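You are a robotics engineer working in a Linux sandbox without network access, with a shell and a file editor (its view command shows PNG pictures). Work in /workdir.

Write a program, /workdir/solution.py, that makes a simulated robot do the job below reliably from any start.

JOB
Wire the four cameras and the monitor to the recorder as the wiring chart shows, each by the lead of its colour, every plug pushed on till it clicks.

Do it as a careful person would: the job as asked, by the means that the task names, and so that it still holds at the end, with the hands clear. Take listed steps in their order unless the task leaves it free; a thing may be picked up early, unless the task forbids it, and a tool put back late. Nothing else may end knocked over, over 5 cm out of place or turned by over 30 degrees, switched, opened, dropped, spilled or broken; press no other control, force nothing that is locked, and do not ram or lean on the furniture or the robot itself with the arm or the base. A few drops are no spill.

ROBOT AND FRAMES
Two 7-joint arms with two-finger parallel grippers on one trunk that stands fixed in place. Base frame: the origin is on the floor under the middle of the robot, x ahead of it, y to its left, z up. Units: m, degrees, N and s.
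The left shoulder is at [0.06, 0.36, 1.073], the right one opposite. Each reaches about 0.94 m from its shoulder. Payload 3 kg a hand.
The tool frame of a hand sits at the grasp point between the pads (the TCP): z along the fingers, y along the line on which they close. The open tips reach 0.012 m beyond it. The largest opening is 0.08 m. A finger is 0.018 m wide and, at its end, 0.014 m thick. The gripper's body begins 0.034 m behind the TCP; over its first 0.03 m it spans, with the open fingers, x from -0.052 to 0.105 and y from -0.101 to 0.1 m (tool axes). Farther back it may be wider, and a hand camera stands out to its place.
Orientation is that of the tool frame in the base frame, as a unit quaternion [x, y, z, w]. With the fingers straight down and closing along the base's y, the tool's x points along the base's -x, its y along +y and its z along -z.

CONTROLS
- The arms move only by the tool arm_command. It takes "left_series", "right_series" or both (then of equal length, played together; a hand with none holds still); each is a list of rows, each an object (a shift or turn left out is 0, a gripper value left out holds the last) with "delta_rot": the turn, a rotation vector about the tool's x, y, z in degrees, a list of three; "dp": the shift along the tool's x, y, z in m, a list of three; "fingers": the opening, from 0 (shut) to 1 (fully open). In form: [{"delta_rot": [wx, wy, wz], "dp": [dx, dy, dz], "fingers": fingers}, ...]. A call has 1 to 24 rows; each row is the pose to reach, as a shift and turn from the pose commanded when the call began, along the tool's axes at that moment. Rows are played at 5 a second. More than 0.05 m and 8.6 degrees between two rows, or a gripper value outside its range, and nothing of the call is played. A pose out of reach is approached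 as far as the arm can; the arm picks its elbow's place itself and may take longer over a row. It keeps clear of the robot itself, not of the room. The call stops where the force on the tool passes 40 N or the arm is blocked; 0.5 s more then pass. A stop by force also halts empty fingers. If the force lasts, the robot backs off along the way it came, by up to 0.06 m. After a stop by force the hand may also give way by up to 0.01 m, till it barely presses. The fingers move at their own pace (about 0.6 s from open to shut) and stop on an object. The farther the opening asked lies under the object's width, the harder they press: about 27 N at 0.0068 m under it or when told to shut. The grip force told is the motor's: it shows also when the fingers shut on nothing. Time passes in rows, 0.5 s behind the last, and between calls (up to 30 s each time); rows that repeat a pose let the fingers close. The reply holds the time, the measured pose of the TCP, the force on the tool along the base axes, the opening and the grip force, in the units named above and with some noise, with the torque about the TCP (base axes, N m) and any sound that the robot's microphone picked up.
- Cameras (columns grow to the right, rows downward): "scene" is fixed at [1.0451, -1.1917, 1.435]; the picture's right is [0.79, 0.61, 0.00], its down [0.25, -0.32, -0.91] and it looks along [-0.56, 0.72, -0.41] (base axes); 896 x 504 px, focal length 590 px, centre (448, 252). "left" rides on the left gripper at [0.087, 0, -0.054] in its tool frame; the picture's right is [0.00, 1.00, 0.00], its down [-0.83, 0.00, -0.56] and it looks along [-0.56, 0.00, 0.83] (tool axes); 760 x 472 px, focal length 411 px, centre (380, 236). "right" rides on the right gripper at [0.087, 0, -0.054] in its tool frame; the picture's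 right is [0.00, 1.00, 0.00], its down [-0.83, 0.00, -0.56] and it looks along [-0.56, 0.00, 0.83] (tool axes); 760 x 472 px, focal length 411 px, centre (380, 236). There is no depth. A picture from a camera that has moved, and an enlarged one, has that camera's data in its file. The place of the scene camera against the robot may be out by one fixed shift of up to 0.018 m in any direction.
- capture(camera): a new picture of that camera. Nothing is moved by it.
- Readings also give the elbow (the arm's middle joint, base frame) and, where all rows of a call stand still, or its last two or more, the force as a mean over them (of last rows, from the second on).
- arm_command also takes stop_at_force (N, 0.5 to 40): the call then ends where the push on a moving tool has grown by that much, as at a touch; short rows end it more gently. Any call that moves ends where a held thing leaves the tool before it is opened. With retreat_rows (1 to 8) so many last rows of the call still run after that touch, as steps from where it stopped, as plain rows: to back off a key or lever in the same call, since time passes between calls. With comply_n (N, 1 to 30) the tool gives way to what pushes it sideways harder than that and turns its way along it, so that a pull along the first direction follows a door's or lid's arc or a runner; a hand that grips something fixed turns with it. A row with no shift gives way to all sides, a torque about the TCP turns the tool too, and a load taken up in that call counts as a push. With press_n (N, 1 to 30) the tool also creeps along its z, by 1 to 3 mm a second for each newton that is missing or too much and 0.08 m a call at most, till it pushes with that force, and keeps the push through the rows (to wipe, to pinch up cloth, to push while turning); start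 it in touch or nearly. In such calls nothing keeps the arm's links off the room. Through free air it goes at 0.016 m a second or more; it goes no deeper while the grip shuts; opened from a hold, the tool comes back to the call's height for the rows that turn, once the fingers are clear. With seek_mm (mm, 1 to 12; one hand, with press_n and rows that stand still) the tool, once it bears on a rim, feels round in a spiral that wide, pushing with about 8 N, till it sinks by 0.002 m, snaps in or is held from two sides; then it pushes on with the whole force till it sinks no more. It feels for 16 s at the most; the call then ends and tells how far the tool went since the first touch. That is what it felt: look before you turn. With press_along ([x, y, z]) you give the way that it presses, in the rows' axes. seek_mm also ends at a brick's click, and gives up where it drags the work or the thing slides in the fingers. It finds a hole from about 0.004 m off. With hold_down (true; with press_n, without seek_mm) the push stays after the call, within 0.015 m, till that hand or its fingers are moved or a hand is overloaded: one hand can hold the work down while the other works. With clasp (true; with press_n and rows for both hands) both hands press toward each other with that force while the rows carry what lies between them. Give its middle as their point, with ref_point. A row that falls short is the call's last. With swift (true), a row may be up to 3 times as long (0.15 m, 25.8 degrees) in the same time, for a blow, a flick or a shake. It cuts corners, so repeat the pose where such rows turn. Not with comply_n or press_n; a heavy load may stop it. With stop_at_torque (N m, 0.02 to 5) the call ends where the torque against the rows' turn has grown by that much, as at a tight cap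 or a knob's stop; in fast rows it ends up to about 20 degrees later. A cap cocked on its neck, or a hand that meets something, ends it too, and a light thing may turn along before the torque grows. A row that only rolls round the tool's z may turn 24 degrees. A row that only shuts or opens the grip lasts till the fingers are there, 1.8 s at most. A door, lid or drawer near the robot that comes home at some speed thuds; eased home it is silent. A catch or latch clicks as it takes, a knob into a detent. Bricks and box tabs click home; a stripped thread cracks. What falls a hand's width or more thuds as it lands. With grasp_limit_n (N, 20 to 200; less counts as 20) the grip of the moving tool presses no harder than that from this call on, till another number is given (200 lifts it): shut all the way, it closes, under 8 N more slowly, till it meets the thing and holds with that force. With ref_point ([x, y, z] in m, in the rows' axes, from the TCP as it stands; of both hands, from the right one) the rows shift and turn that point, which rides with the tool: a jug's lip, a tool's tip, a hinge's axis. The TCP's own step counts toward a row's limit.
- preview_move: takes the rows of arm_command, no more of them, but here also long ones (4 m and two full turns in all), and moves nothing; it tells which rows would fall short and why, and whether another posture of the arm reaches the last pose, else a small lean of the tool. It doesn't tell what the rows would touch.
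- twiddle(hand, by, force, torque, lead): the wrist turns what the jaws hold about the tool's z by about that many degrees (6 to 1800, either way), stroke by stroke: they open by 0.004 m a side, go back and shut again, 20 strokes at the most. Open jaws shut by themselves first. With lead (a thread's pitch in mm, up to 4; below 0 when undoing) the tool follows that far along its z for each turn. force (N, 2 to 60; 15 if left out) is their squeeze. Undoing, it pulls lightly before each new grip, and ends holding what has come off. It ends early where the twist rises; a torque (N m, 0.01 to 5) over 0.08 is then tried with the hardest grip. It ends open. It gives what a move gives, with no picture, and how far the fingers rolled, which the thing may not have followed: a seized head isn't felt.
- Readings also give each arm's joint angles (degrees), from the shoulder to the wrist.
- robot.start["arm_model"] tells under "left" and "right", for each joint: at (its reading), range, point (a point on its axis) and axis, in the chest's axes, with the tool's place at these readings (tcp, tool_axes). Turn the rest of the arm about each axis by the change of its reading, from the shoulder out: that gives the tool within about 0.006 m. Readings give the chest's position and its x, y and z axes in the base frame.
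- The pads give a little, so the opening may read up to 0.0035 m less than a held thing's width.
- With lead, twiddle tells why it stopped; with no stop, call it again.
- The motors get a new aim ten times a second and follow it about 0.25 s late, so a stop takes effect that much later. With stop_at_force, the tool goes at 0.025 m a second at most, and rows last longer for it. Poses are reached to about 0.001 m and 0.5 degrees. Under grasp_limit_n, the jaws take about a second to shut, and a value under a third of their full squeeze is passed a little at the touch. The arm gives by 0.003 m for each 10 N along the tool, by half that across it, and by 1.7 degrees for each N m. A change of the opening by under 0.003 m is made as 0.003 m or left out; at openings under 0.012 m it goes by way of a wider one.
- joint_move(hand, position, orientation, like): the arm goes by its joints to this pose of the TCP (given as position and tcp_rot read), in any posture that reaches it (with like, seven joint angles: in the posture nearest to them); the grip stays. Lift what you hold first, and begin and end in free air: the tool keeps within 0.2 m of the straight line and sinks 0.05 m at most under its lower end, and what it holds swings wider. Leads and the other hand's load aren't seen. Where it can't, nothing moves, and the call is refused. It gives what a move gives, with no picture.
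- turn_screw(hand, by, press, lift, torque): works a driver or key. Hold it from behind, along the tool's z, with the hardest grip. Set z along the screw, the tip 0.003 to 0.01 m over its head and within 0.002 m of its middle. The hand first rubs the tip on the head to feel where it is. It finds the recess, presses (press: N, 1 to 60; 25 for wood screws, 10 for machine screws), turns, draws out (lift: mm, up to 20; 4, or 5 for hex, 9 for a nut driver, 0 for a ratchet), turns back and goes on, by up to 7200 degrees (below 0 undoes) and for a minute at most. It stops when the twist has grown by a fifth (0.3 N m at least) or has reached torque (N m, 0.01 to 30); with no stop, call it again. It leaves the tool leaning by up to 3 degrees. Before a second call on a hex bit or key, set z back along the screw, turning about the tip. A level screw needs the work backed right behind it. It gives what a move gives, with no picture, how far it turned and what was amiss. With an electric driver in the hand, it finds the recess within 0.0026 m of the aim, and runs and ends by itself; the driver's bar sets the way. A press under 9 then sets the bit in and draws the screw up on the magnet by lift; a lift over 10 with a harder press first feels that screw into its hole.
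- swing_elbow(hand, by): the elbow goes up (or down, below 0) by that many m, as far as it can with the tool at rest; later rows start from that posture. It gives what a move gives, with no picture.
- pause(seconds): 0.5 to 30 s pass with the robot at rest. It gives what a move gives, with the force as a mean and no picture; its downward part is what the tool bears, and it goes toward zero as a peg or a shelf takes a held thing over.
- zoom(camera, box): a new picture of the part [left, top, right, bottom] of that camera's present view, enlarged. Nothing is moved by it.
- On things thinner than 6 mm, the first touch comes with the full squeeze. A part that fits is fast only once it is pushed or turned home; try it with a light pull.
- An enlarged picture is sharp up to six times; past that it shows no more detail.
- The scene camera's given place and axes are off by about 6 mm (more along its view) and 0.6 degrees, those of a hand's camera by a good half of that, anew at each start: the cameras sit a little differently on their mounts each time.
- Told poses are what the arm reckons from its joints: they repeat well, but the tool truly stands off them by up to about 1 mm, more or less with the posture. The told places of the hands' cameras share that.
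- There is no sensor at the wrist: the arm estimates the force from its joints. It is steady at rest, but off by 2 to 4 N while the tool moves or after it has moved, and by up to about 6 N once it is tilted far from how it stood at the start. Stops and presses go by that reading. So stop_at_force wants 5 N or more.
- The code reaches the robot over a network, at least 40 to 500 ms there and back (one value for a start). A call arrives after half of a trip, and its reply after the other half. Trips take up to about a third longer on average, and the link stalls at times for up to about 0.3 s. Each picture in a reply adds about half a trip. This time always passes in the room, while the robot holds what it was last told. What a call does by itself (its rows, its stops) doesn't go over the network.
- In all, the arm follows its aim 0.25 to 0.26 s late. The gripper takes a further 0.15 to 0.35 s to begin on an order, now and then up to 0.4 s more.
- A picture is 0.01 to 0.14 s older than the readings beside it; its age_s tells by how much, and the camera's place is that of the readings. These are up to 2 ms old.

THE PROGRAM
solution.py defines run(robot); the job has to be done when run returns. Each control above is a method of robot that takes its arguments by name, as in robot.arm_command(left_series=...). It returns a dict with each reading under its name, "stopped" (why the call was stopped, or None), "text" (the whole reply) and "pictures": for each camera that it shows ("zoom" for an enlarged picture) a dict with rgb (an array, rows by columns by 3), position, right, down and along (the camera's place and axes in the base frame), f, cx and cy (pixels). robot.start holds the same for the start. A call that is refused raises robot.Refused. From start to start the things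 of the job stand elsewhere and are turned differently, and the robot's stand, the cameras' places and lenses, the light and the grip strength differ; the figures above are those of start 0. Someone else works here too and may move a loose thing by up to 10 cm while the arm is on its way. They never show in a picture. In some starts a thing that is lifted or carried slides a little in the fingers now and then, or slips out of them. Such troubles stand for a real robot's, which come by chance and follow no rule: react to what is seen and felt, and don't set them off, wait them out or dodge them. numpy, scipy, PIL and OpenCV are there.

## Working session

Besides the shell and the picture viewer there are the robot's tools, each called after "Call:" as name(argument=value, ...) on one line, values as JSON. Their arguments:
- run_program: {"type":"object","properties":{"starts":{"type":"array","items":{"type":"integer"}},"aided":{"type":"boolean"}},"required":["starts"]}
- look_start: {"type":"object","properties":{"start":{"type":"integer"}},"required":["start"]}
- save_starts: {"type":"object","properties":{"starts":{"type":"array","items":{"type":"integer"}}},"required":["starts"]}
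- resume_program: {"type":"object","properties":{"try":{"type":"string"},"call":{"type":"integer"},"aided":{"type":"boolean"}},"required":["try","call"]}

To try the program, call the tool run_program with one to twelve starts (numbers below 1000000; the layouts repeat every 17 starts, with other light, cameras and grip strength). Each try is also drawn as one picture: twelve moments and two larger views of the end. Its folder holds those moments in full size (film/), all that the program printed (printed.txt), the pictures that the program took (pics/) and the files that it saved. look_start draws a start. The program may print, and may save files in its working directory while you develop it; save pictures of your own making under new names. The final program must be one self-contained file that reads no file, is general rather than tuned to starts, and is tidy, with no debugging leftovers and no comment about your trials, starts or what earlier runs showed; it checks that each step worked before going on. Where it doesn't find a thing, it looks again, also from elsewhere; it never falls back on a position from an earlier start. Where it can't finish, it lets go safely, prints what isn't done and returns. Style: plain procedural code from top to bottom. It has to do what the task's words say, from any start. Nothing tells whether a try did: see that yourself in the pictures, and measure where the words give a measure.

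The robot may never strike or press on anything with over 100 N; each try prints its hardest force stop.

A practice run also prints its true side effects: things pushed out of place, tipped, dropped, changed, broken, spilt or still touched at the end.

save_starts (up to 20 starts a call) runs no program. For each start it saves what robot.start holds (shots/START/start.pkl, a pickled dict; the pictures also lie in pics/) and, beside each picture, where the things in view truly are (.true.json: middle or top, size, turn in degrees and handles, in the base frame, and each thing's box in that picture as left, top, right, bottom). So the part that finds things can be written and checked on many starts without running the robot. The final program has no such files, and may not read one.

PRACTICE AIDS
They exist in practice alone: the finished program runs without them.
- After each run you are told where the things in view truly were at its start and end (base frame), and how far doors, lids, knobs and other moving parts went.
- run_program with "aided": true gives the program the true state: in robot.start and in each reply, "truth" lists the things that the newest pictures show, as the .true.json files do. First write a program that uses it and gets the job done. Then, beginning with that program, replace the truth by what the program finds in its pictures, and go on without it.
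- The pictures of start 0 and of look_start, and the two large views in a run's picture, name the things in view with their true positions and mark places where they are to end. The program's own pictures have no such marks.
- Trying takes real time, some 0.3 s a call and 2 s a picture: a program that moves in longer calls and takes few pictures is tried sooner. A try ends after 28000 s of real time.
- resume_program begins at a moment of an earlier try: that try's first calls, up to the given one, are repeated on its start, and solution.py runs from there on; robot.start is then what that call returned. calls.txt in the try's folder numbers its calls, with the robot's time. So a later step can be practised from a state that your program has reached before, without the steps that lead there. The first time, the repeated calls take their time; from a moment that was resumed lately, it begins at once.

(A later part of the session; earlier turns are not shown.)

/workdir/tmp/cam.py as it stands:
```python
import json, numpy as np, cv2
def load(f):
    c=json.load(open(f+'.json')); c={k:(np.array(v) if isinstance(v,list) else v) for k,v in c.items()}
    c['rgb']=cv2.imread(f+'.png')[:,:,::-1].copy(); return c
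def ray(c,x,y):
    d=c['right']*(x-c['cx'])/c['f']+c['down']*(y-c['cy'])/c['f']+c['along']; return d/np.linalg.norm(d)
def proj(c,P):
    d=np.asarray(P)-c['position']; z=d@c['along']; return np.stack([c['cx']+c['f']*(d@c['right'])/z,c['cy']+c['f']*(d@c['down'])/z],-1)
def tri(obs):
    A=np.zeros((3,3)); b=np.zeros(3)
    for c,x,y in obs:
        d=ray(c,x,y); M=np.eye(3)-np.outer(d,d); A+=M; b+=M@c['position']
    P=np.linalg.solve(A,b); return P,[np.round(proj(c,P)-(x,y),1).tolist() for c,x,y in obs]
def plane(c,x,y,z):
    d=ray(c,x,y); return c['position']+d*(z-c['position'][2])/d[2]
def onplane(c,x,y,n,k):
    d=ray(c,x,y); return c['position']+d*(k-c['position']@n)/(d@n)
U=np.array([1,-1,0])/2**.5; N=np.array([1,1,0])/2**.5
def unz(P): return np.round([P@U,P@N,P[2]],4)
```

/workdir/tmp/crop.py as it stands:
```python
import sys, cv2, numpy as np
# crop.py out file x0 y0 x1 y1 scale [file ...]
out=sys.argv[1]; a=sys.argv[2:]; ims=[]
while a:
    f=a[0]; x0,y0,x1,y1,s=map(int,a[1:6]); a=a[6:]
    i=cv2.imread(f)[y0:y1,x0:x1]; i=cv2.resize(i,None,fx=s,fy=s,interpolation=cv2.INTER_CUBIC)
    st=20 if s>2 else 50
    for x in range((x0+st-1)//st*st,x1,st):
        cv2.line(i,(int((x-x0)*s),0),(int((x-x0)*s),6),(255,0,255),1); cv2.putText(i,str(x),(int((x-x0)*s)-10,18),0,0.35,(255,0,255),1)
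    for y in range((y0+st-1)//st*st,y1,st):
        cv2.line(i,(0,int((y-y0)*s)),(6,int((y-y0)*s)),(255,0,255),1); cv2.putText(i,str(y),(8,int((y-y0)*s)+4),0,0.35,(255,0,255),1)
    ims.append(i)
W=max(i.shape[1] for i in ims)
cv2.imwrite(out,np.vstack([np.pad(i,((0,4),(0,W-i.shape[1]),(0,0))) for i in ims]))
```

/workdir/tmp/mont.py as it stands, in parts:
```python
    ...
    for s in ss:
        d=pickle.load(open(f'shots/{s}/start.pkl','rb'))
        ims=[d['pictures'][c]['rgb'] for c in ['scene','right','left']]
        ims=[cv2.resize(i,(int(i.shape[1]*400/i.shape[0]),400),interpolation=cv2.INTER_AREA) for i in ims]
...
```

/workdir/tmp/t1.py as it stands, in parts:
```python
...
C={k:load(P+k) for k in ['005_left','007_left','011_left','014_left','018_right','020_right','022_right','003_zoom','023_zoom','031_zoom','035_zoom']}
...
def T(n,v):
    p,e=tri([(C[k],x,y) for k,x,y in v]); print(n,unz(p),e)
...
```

View /workdir/tmp/a.png

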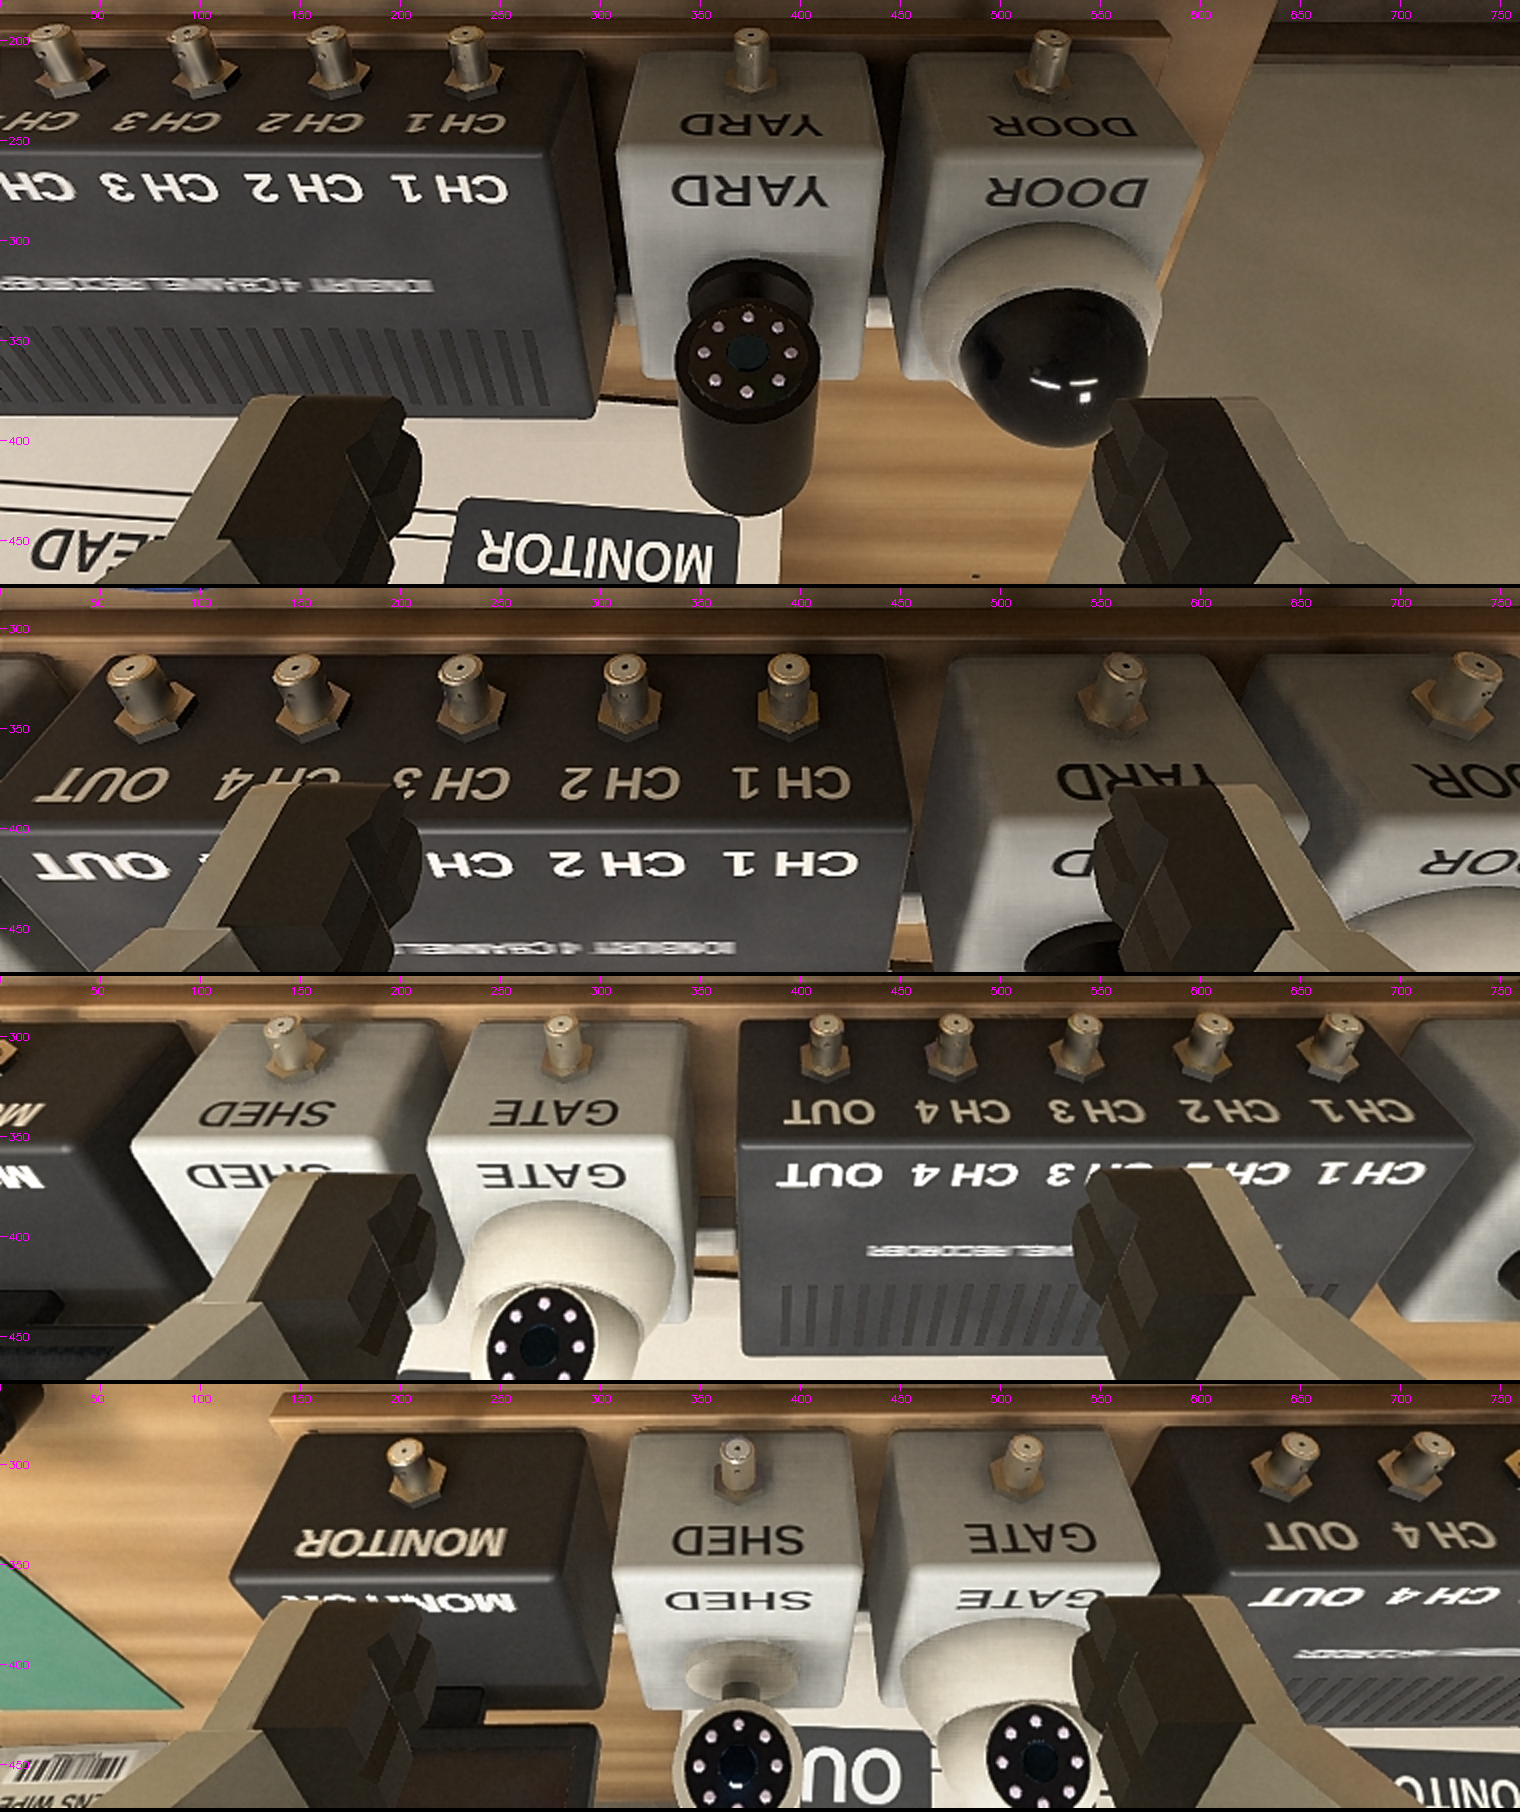

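```bash
cd /workdir; cat >> tmp/t1.py <<'E'
print('---')
T('rec top front right corner',[('005_left',273,256),('007_left',452,400)])
T('yard top front corner',[('005_left',322,253),('007_left',497,396)])
T('1 of CH1 on top',[('005_left',199,280),('007_left',364,424)])
T('gate top front corners',[('018_right',335,351),('020_right',578,351)])
T('gate lens',[('018_right',269,456),('020_right',519,448)])
T('rec top front left',[('018_right',371,354),('020_right',613,354)])
zt=0.806
for n,k,x,y in [('rec back','005_left',296,388),('yard back','005_left',428,369),('yard front l','005_left',309,256),('yard front r','005_left',441,256),('door front r','005_left',601,257),('door front l','005_left',448,258),('dome base front','005_left',528,291),('dome base l','005_left',461,333),('dome base r','005_left',581,333),('yard foot front','005_left',375,309)]:
    print(n,unz(plane(C[k],x,y,zt+0.002)))
for n,k,x,y in [('mon fl','020_right',115,356),('mon fr','020_right',279,355),('mon br','020_right',301,421),('shed fl','020_right',307,352),('shed fr','020_right',431,352),('gate base front','018_right',283,382),('shed foot front','020_right',371,388),('mon foot front','020_right',235,411),('mon screen front bottom','020_right',283,430)]:
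    print(n,unz(plane(C[k],x,y,zt-0.002)))
for n,k,x,y in [('board corner bottom','005_left',580,190),('mon end','020_right',141,264)]:
    print(n,unz(plane(C[k],x,y,0.74)))
print('board top corner',unz(onplane(C['005_left'],585,198,N,0.535)))
print('yard lens',unz(onplane(C['005_left'],374,356,U,0.2846)))
for nn in [0.57,0.575,0.58,0.585]: print(nn,unz(onplane(C['005_left'],374,356,N,nn)),unz(onplane(C['020_right'],369,450,N,nn)))
E
python3 tmp/t1.py | sed -n '/---/,$p'; P=runs/002_start0/pics; python3 tmp/crop.py tmp/a.png $P/003_zoom.png 0 0 896 472 2 $P/023_zoom.png 300 150 896 504 3
```

```text
---
rec top front right corner [0.3361 0.5469 0.808 ] [[-1.0, 1.1], [1.0, -1.4]]
yard top front corner [0.3138 0.5514 0.8015] [[-3.1, 3.6], [3.3, -4.6]]
1 of CH1 on top [0.3737 0.5581 0.8125] [[0.2, -0.2], [-0.2, 0.2]]
gate top front corners [0.5533 0.5488 0.8032] [[0.5, -1.3], [-0.4, 1.4]]
gate lens [0.5856 0.5844 0.8406] [[1.1, -2.8], [-0.5, 2.8]]
rec top front left [0.5339 0.551  0.8037] [[0.3, -1.0], [-0.3, 1.1]]
rec back [0.3359 0.6523 0.808 ]
yard back [0.2521 0.6328 0.808 ]
yard front l [0.3175 0.5461 0.808 ]
yard front r [0.2515 0.5458 0.808 ]
door front r [0.1716 0.546  0.808 ]
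door front l [0.2479 0.547  0.808 ]
dome base front [0.2034 0.5687 0.808 ]
dome base l [0.2353 0.6008 0.808 ]
dome base r [0.1666 0.6004 0.808 ]
yard foot front [0.2846 0.5822 0.808 ]
mon fl [0.8008 0.5503 0.804 ]
mon fr [0.7129 0.5496 0.804 ]
mon br [0.713  0.6373 0.804 ]
shed fl [0.6976 0.5466 0.804 ]
shed fr [0.6319 0.5468 0.804 ]
gate base front [0.5851 0.5759 0.804 ]
shed foot front [0.6644 0.5883 0.804 ]
mon foot front [0.754  0.6208 0.804 ]
mon screen front bottom [0.7279 0.6531 0.804 ]
board corner bottom [0.1555 0.5439 0.74  ]
mon end [0.8126 0.548  0.74  ]
board top corner [0.1658 0.535  0.7669]
yard lens [0.2846 0.5772 0.8444]
0.57 [0.2845 0.57   0.8504] [0.6645 0.57   0.8448]
0.575 [0.2846 0.575  0.8462] [0.6646 0.575  0.8431]
0.58 [0.2847 0.58   0.8421] [0.6648 0.58   0.8415]
0.585 [0.2847 0.585  0.8379] [0.6649 0.585  0.8398]
```

View /workdir/tmp/a.png

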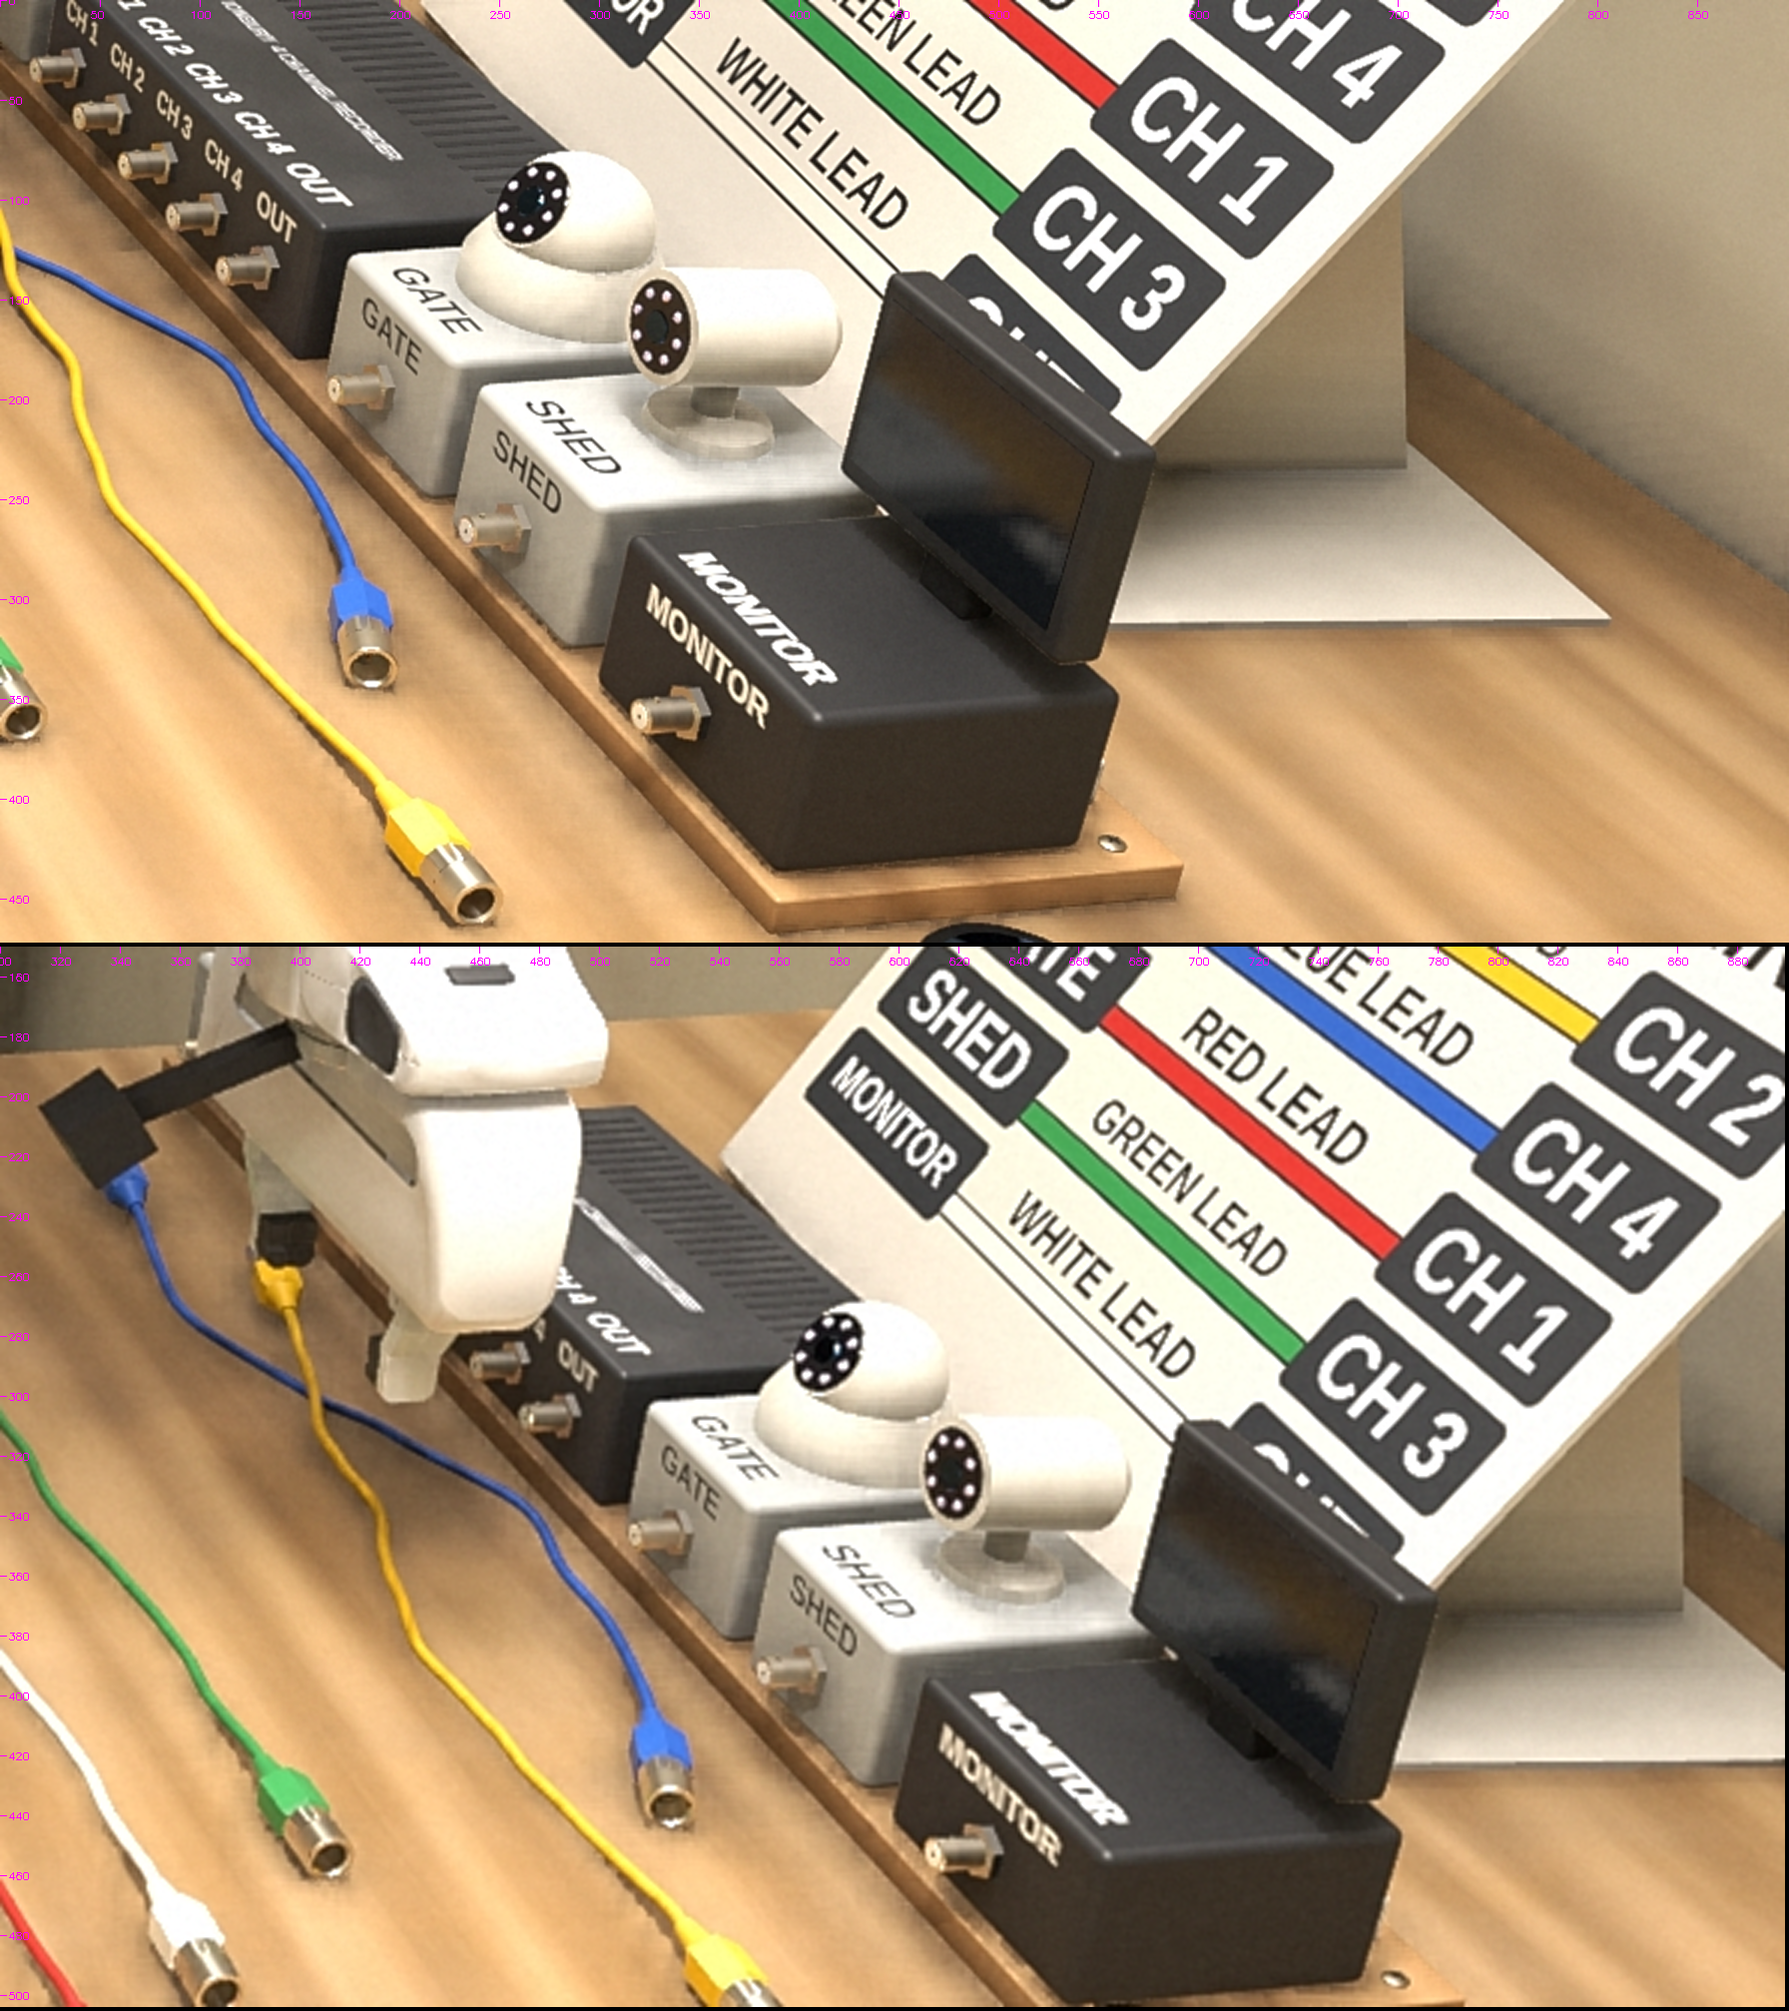

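```bash
cd /workdir; cat > tmp/t2.py <<'E'
import sys,pickle; sys.path.insert(0,'tmp')
from cam import *
def ortho(c,z,u0,u1,n0,n1,res):
    uu,nn=np.meshgrid(np.arange(u0,u1,res),np.arange(n1,n0,-res))
    P=uu[...,None]*U+nn[...,None]*N+np.array([0,0,z])
    q=proj(c,P).astype(np.float32)-0.5
    return cv2.remap(c['rgb'],q[...,0],q[...,1],cv2.INTER_LINEAR)
ims=[]
for s in range(17):
    d=pickle.load(open(f'shots/{s}/start.pkl','rb'))
    i=ortho(d['pictures']['left'],0.808,0.0,0.9,0.48,0.70,0.001)
    for u in range(1,9): cv2.line(i,(u*100,0),(u*100,220),(255,0,255),1)
    for n in (100,150): cv2.line(i,(0,n),(900,n),(255,0,255),1)
    cv2.putText(i,str(s),(5,30),0,1,(255,255,0),2); ims.append(i)
ims.append(ims[0]*0)
cv2.imwrite('tmp/a.png',np.hstack([np.vstack(ims[:9]),np.vstack(ims[9:])])[:,:,::-1])
E
python3 tmp/t2.py
```

```text
(no output)
```

View /workdir/tmp/a.png

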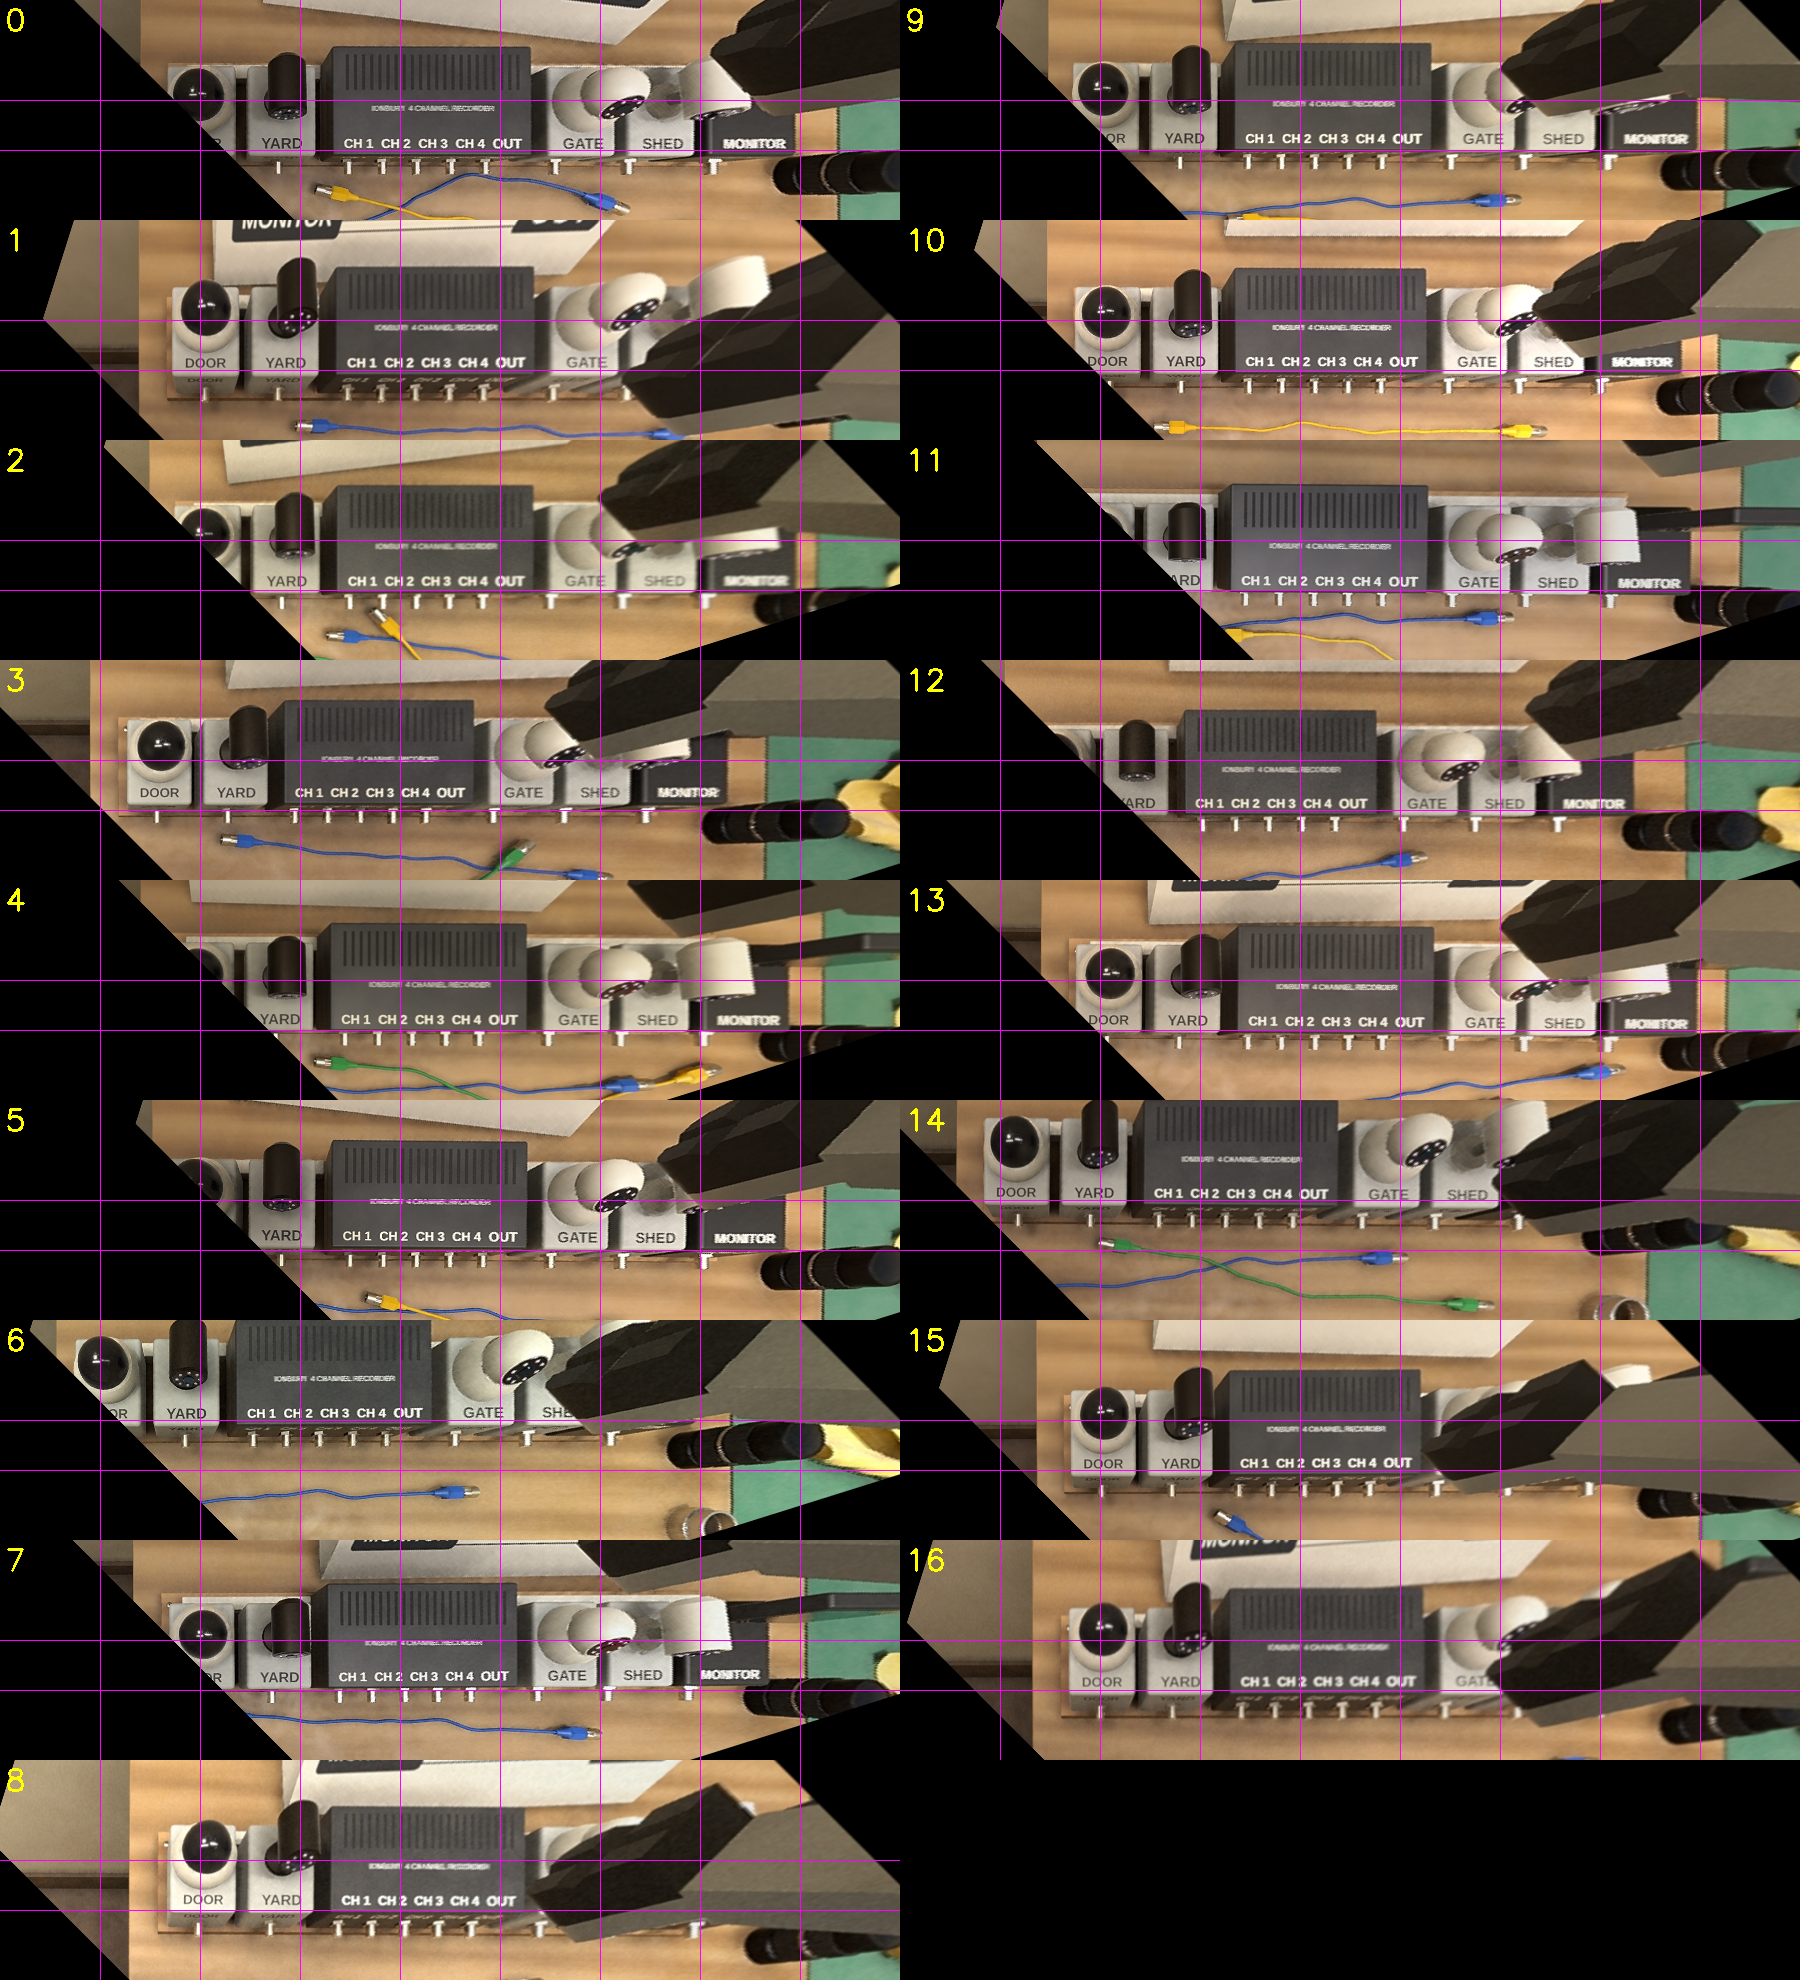

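```bash
cd /workdir; mkdir -p dev; cat > dev/base.py <<'E'
import numpy as np, time, pickle, cv2
from scipy.spatial.transform import Rotation as Rot
U=np.array([1,-1,0])/2**.5; N=np.array([1,1,0])/2**.5; Z=np.array([0,0,1.])
S={}
def pose_of(r, hand):
    return np.array(r[hand+'_position']), Rot.from_quat(r[hand+'_tcp_rot']).as_matrix()
def tool(yaw,tilt=0,roll=0):
    R=Rot.from_euler('z',yaw,degrees=True)*Rot.from_euler('x',roll,degrees=True)*Rot.from_euler('y',-tilt,degrees=True)*Rot.from_quat([0,1,0,0])
    return R.as_matrix()
def init(robot):
    S['robot']=robot; S['r']=robot.start; S['log']=[]
    for h in ('left','right'): S[h]=pose_of(robot.start,h)
def brief(h,r,tag=''):
    p,R=pose_of(r,h); pc,Rc=S[h]
    print(f"{tag} t={r['time']} {h} unz={np.round([p@U,p@N,p[2]],4)} err={np.round((p-pc)*1000,1)} {np.round(Rot.from_matrix(R@Rc.T).as_rotvec(degrees=True),2)} F={r[h+'_contact_force']} T={r[h+'_torque']} w={r[h+'_gripper_width']} g={r[h+'_grip_force']} q={r[h+'_joint angles']} stop={r['stopped']}")
    ex=[l for l in r['text'].split('\n') if not l.startswith(('left_','right_','chest','time','left joints','right joints'))]
    if ex: print('    ',ex)
def go(h,p,R=None,step=0.04,deg=8.0,fingers=None,hold=0,tag='',**kw):
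    p0,R0=S[h]; p=np.array(p,float)
    if R is None: R=R0
    dp=R0.T@(p-p0); rv=Rot.from_matrix(R0.T@R).as_rotvec(degrees=True)
    n=int(max(1,np.ceil(np.linalg.norm(dp)/step),np.ceil(np.linalg.norm(rv)/deg)))
    n=min(n,24-hold)
    rows=[dict(dp=(dp*min(k,n)/n).tolist(),delta_rot=(rv*min(k,n)/n).tolist()) for k in range(1,n+1+hold)]
    if fingers is not None:
        for x in rows: x['fingers']=fingers
    r=S['robot'].arm_command(**{h+'_series':rows},**kw); S['r']=r
    S[h]=(p,R); brief(h,r,tag)
    if r['stopped'] or 'press_n' in kw: S[h]=pose_of(r,h)
    return r
def grip(h,w,**kw):
    return go(h,*S[h],fingers=w/0.08,tag='grip',**kw)
def cap(c,box=None,tag=''):
    x=S['robot'].capture(camera=c) if box is None else S['robot'].zoom(camera=c,box=box)
    pic=list(x['pictures'].values())[0]
    S['log'].append(dict(cam=c,tag=tag,pic=pic,r={k:v for k,v in S['r'].items() if k not in('pictures',)},truth=x.get('truth')))
    return pic
def B(u,n,z): return u*U+n*N+z*Z
def proj(c,P):
    d=np.asarray(P)-c['position']; z=d@c['along']; return np.stack([c['cx']+c['f']*(d@c['right'])/z,c['cy']+c['f']*(d@c['down'])/z],-1)
def scene_at(P,half=45):
    x,y=proj(S['scene'],P); x=float(np.clip(x,half*1.6,896-half*1.6)); y=float(np.clip(y,half,504-half))
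    return cap('scene',[int(x-half*1.6),int(y-half),int(x+half*1.6),int(y+half)])
def dump(): pickle.dump(S['log'],open('log.pkl','wb'))
E
cat > dev/e1.py <<'E'
def run(robot):
    init(robot); S['scene']=robot.start['pictures']['scene']
    h='right'
    go('left',[0.40,0.35,1.05],tool(0))
    # calibration views
    for (du,dn,z,yaw,tilt,roll) in [(0.45,0.46,0.83,45,20,0),(0.52,0.43,0.85,45,20,0),(0.50,0.46,0.83,75,20,0),(0.42,0.46,0.83,15,20,0),(0.46,0.47,0.85,45,0,0),(0.46,0.46,0.85,45,35,0),(0.46,0.46,0.85,45,20,25),(0.46,0.46,0.85,45,20,-25),(0.68,0.46,0.83,45,25,0)]:
        go(h,B(du,dn,z),tool(yaw,tilt,roll),hold=1); cap(h,tag='cal')
    # touch the table
    go(h,B(0.62,0.33,0.83),tool(-45,20),fingers=0.03/0.08)
    P=np.array([0.755,-0.354,0.748]); d=U
    go(h,P+[0,0,0.06],tool(-45,20)); cap(h,tag='above')
    go(h,P-0.003*d+[0,0,0.015],tool(-45,20),hold=2); cap(h,tag='near')
    go(h,P-0.003*d+[0,0,0.0],step=0.001,stop_at_force=6,tag='touch')
    r=robot.pause(seconds=0.6); brief(h,r,'pause'); S[h]=pose_of(r,h)
    go(h,S[h][0]+[0,0,0.001],hold=2); cap(h,tag='down'); scene_at(P)
    grip(h,0); cap(h,tag='gripped'); scene_at(P)
    p=S[h][0]; print('tcp height',p[2])
    off=p[2]-0.748
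    go(h,p+[0,0,0.05],step=0.02); cap(h,tag='lifted'); cap(h,[230,200,530,470],tag='liftedz'); scene_at(S[h][0])
    sock=B(0.5845,0.529,0.779)
    go(h,sock-0.05*N+[0,0,0.04],tool(45,20),step=0.025); cap(h,tag='carried')
    go(h,sock-0.036*N+[0,0,off],step=0.01,hold=2); cap(h,tag='pre'); cap(h,[230,200,530,470],tag='prez'); scene_at(sock,40)
    R=S[h][1]
    go(h,S[h][0],hold=2,press_n=20,seek_mm=4,press_along=(R.T@N).tolist(),tag='seek')
    cap(h,tag='in'); scene_at(sock,40)
    r=robot.pause(seconds=0.6); brief(h,r,'pause')
    go(h,S[h][0]-0.006*N,step=0.001,stop_at_force=6,tag='pull')
    cap(h,tag='pulled')
    grip(h,0.024)
    go(h,S[h][0]-0.04*R[:,2],step=0.02); cap(h,tag='rel'); scene_at(sock,40)
    go(h,B(0.6,0.40,1.0),tool(45,20)); cap(h); cap('scene')
    dump()
E
cat dev/base.py dev/e1.py > solution.py
```

```text
(no output)
```

Call:
run_program(starts=[0], aided=true)

```text
start 0: the program ran to its end; ended at 64 s after 55 calls; force stops 0; side effects: none; picture: runs/003_start0/film.png
truly, at the start (base frame, m): yellow patch lead middle [0.734, -0.061, 0.744]; yellow patch plug middle [0.614, 0.11, 0.748], turned -125.0 degrees; yellow patch plug middle [0.876, -0.214, 0.748], turned 31.0 degrees; blue patch lead middle [0.688, 0.026, 0.743]; blue patch plug middle [0.532, 0.156, 0.748], turned 17.0 degrees; blue patch plug middle [0.827, -0.118, 0.748], turned 5.0 degrees; red patch lead middle [0.608, -0.204, 0.743]; red patch plug middle [0.46, -0.055, 0.748], turned 35.0 degrees; red patch plug middle [0.755, -0.354, 0.748], turned 35.0 degrees; green patch lead middle [0.6, -0.062, 0.743]; green patch plug middle [0.451, 0.086, 0.748], turned 38.0 degrees; green patch plug middle [0.749, -0.21, 0.748], turned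 38.0 degrees; white patch lead middle [0.604, -0.137, 0.743]; white patch plug middle [0.459, 0.015, 0.748], turned 36.0 degrees; white patch plug middle [0.749, -0.289, 0.748], turned 36.0 degrees; wiring chart middle [0.918, 0.224, 0.873], turned -52.0 degrees
truly, at the end (base frame, m): yellow patch lead middle [0.734, -0.061, 0.744]; yellow patch plug middle [0.614, 0.11, 0.748], turned -125.0 degrees; yellow patch plug middle [0.876, -0.214, 0.748], turned 31.0 degrees; blue patch lead middle [0.688, 0.026, 0.743]; blue patch plug middle [0.532, 0.156, 0.748], turned 17.0 degrees; blue patch plug middle [0.827, -0.118, 0.748], turned 5.0 degrees; red patch lead middle [0.598, -0.106, 0.753]; red patch plug middle [0.432, -0.025, 0.748], turned 32.0 degrees; red patch plug middle [0.779, -0.048, 0.776], turned 51.0 degrees; green patch lead middle [0.6, -0.062, 0.743]; green patch plug middle [0.451, 0.086, 0.748], turned 38.0 degrees; green patch plug middle [0.749, -0.21, 0.748], turned 38.0 degrees; white patch lead middle [0.604, -0.137, 0.743]; white patch plug middle [0.459, 0.015, 0.748], turned 36.0 degrees; white patch plug middle [0.749, -0.289, 0.748], turned 36.0 degrees; silver filter middle [0.95, -0.33, 0.751], turned 135.0 degrees
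.16, 0.09] w=0.0162 g=27.0 q=[23.5, 51.7, -22.6, 100.5, 3.3, 18.3, 52.7] stop=None
tcp height 0.7556
 t=41.2 right unz=[0.7816 0.2829 0.8051] err=[-0.1 -0.3 -0.5] [-0.1   0.04 -0.02] F=[0.9, -0.8, 0.5] T=[0.2, 0.07, 0.01] w=0.0162 g=27.1 q=[25.0, 45.5, -24.3, 103.2, 2.3, 21.9, 52.0] stop=None
 t=45.2 right unz=[0.5865 0.4798 0.8189] err=[ 2.  -0.8 -0.1] [-0.06  0.17 -0.35] F=[-2.1, -1.3, 1.6] T=[0.07, -0.17, -0.02] w=0.0162 g=26.9 q=[5.0, 49.8, 18.8, 91.4, -11.6, 23.3, -19.4] stop=None
 t=47.4 right unz=[0.5862 0.494  0.7862] err=[ 1.9 -0.5 -0.4] [ 0.01  0.35 -0.47] F=[-2.1, -0.6, 2.4] T=[0.03, -0.18, 0.14] w=0.0162 g=27.0 q=[7.0, 55.6, 17.6, 85.8, -12.0, 22.9, -19.2] stop=None
seek t=54.2 right unz=[0.5853 0.5146 0.7835] err=[15.8 14.7 -3.1] [-1.35  1.4  -0.23] F=[-4.3, -2.3, 0.7] T=[0.02, -0.32, 0.11] w=0.0162 g=27.5 q=[9.6, 59.2, 16.6, 77.9, -12.1, 28.3, -18.6] stop=stopped in row 3 (right hand): it sank and bears again, or is held from two sides; the commanded pose is now the measured one
     ['the right tool went since the first touch: [0.0071, 0.0077, -0.0025]', 'heard: snap', 'stopped in row 3 (right hand): it sank and bears again, or is held from two sides; the commanded pose is now the measured one']
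pause t=56.1 right unz=[0.5853 0.5146 0.7835] err=[0. 0. 0.] [0. 0. 0.] F=[-4.1, -2.3, 1.4] T=[0.01, -0.31, 0.11] w=0.0162 g=27.5 q=[9.6, 59.2, 16.6, 77.9, -12.1, 28.4, -18.6] stop=None
pull t=57.6 right unz=[0.5853 0.5144 0.7835] err=[4.1 4.1 0. ] [0. 0. 0.] F=[-3.7, -1.4, 1.9] T=[0.0, -0.32, 0.09] w=0.0162 g=26.5 q=[9.6, 59.2, 16.6, 78.0, -12.1, 28.3, -18.5] stop=stopped in row 4 (right hand): the force on the tool changed by as much as was asked; the commanded pose now lies on the row's line, as far along as the tool got
     ["stopped in row 4 (right hand): the force on the tool changed by as much as was asked; the commanded pose now lies on the row's line, as far along as the tool got"]
grip t=59.2 right unz=[0.5853 0.5144 0.7835] err=[0. 0. 0.] [0. 0. 0.] F=[-3.5, -0.9, 1.6] T=[0.01, -0.29, 0.11] w=0.0241 g=0.1 q=[9.6, 59.2, 16.6, 78.0, -12.1, 28.3, -18.5] stop=None
 t=60.6 right unz=[0.5849 0.5008 0.8208] err=[-0.2  0.3 -0.3] [0. 0. 0.] F=[-1.9, -0.3, -0.1] T=[0.05, -0.25, -0.01] w=0.0241 g=0.0 q=[7.8, 52.6, 17.6, 84.4, -11.6, 28.6, -18.6] stop=None
 t=63.2 right unz=[0.6002 0.3995 0.9997] err=[-0.2 -0.5 -0.3] [-0.31  0.07 -0.17] F=[-1.1, 0.3, 1.2] T=[-0.12, -0.11, -0.02] w=0.0241 g=0.0 q=[-8.0, 21.8, 27.3, 108.8, -1.2, 34.0, -27.9] stop=None
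```

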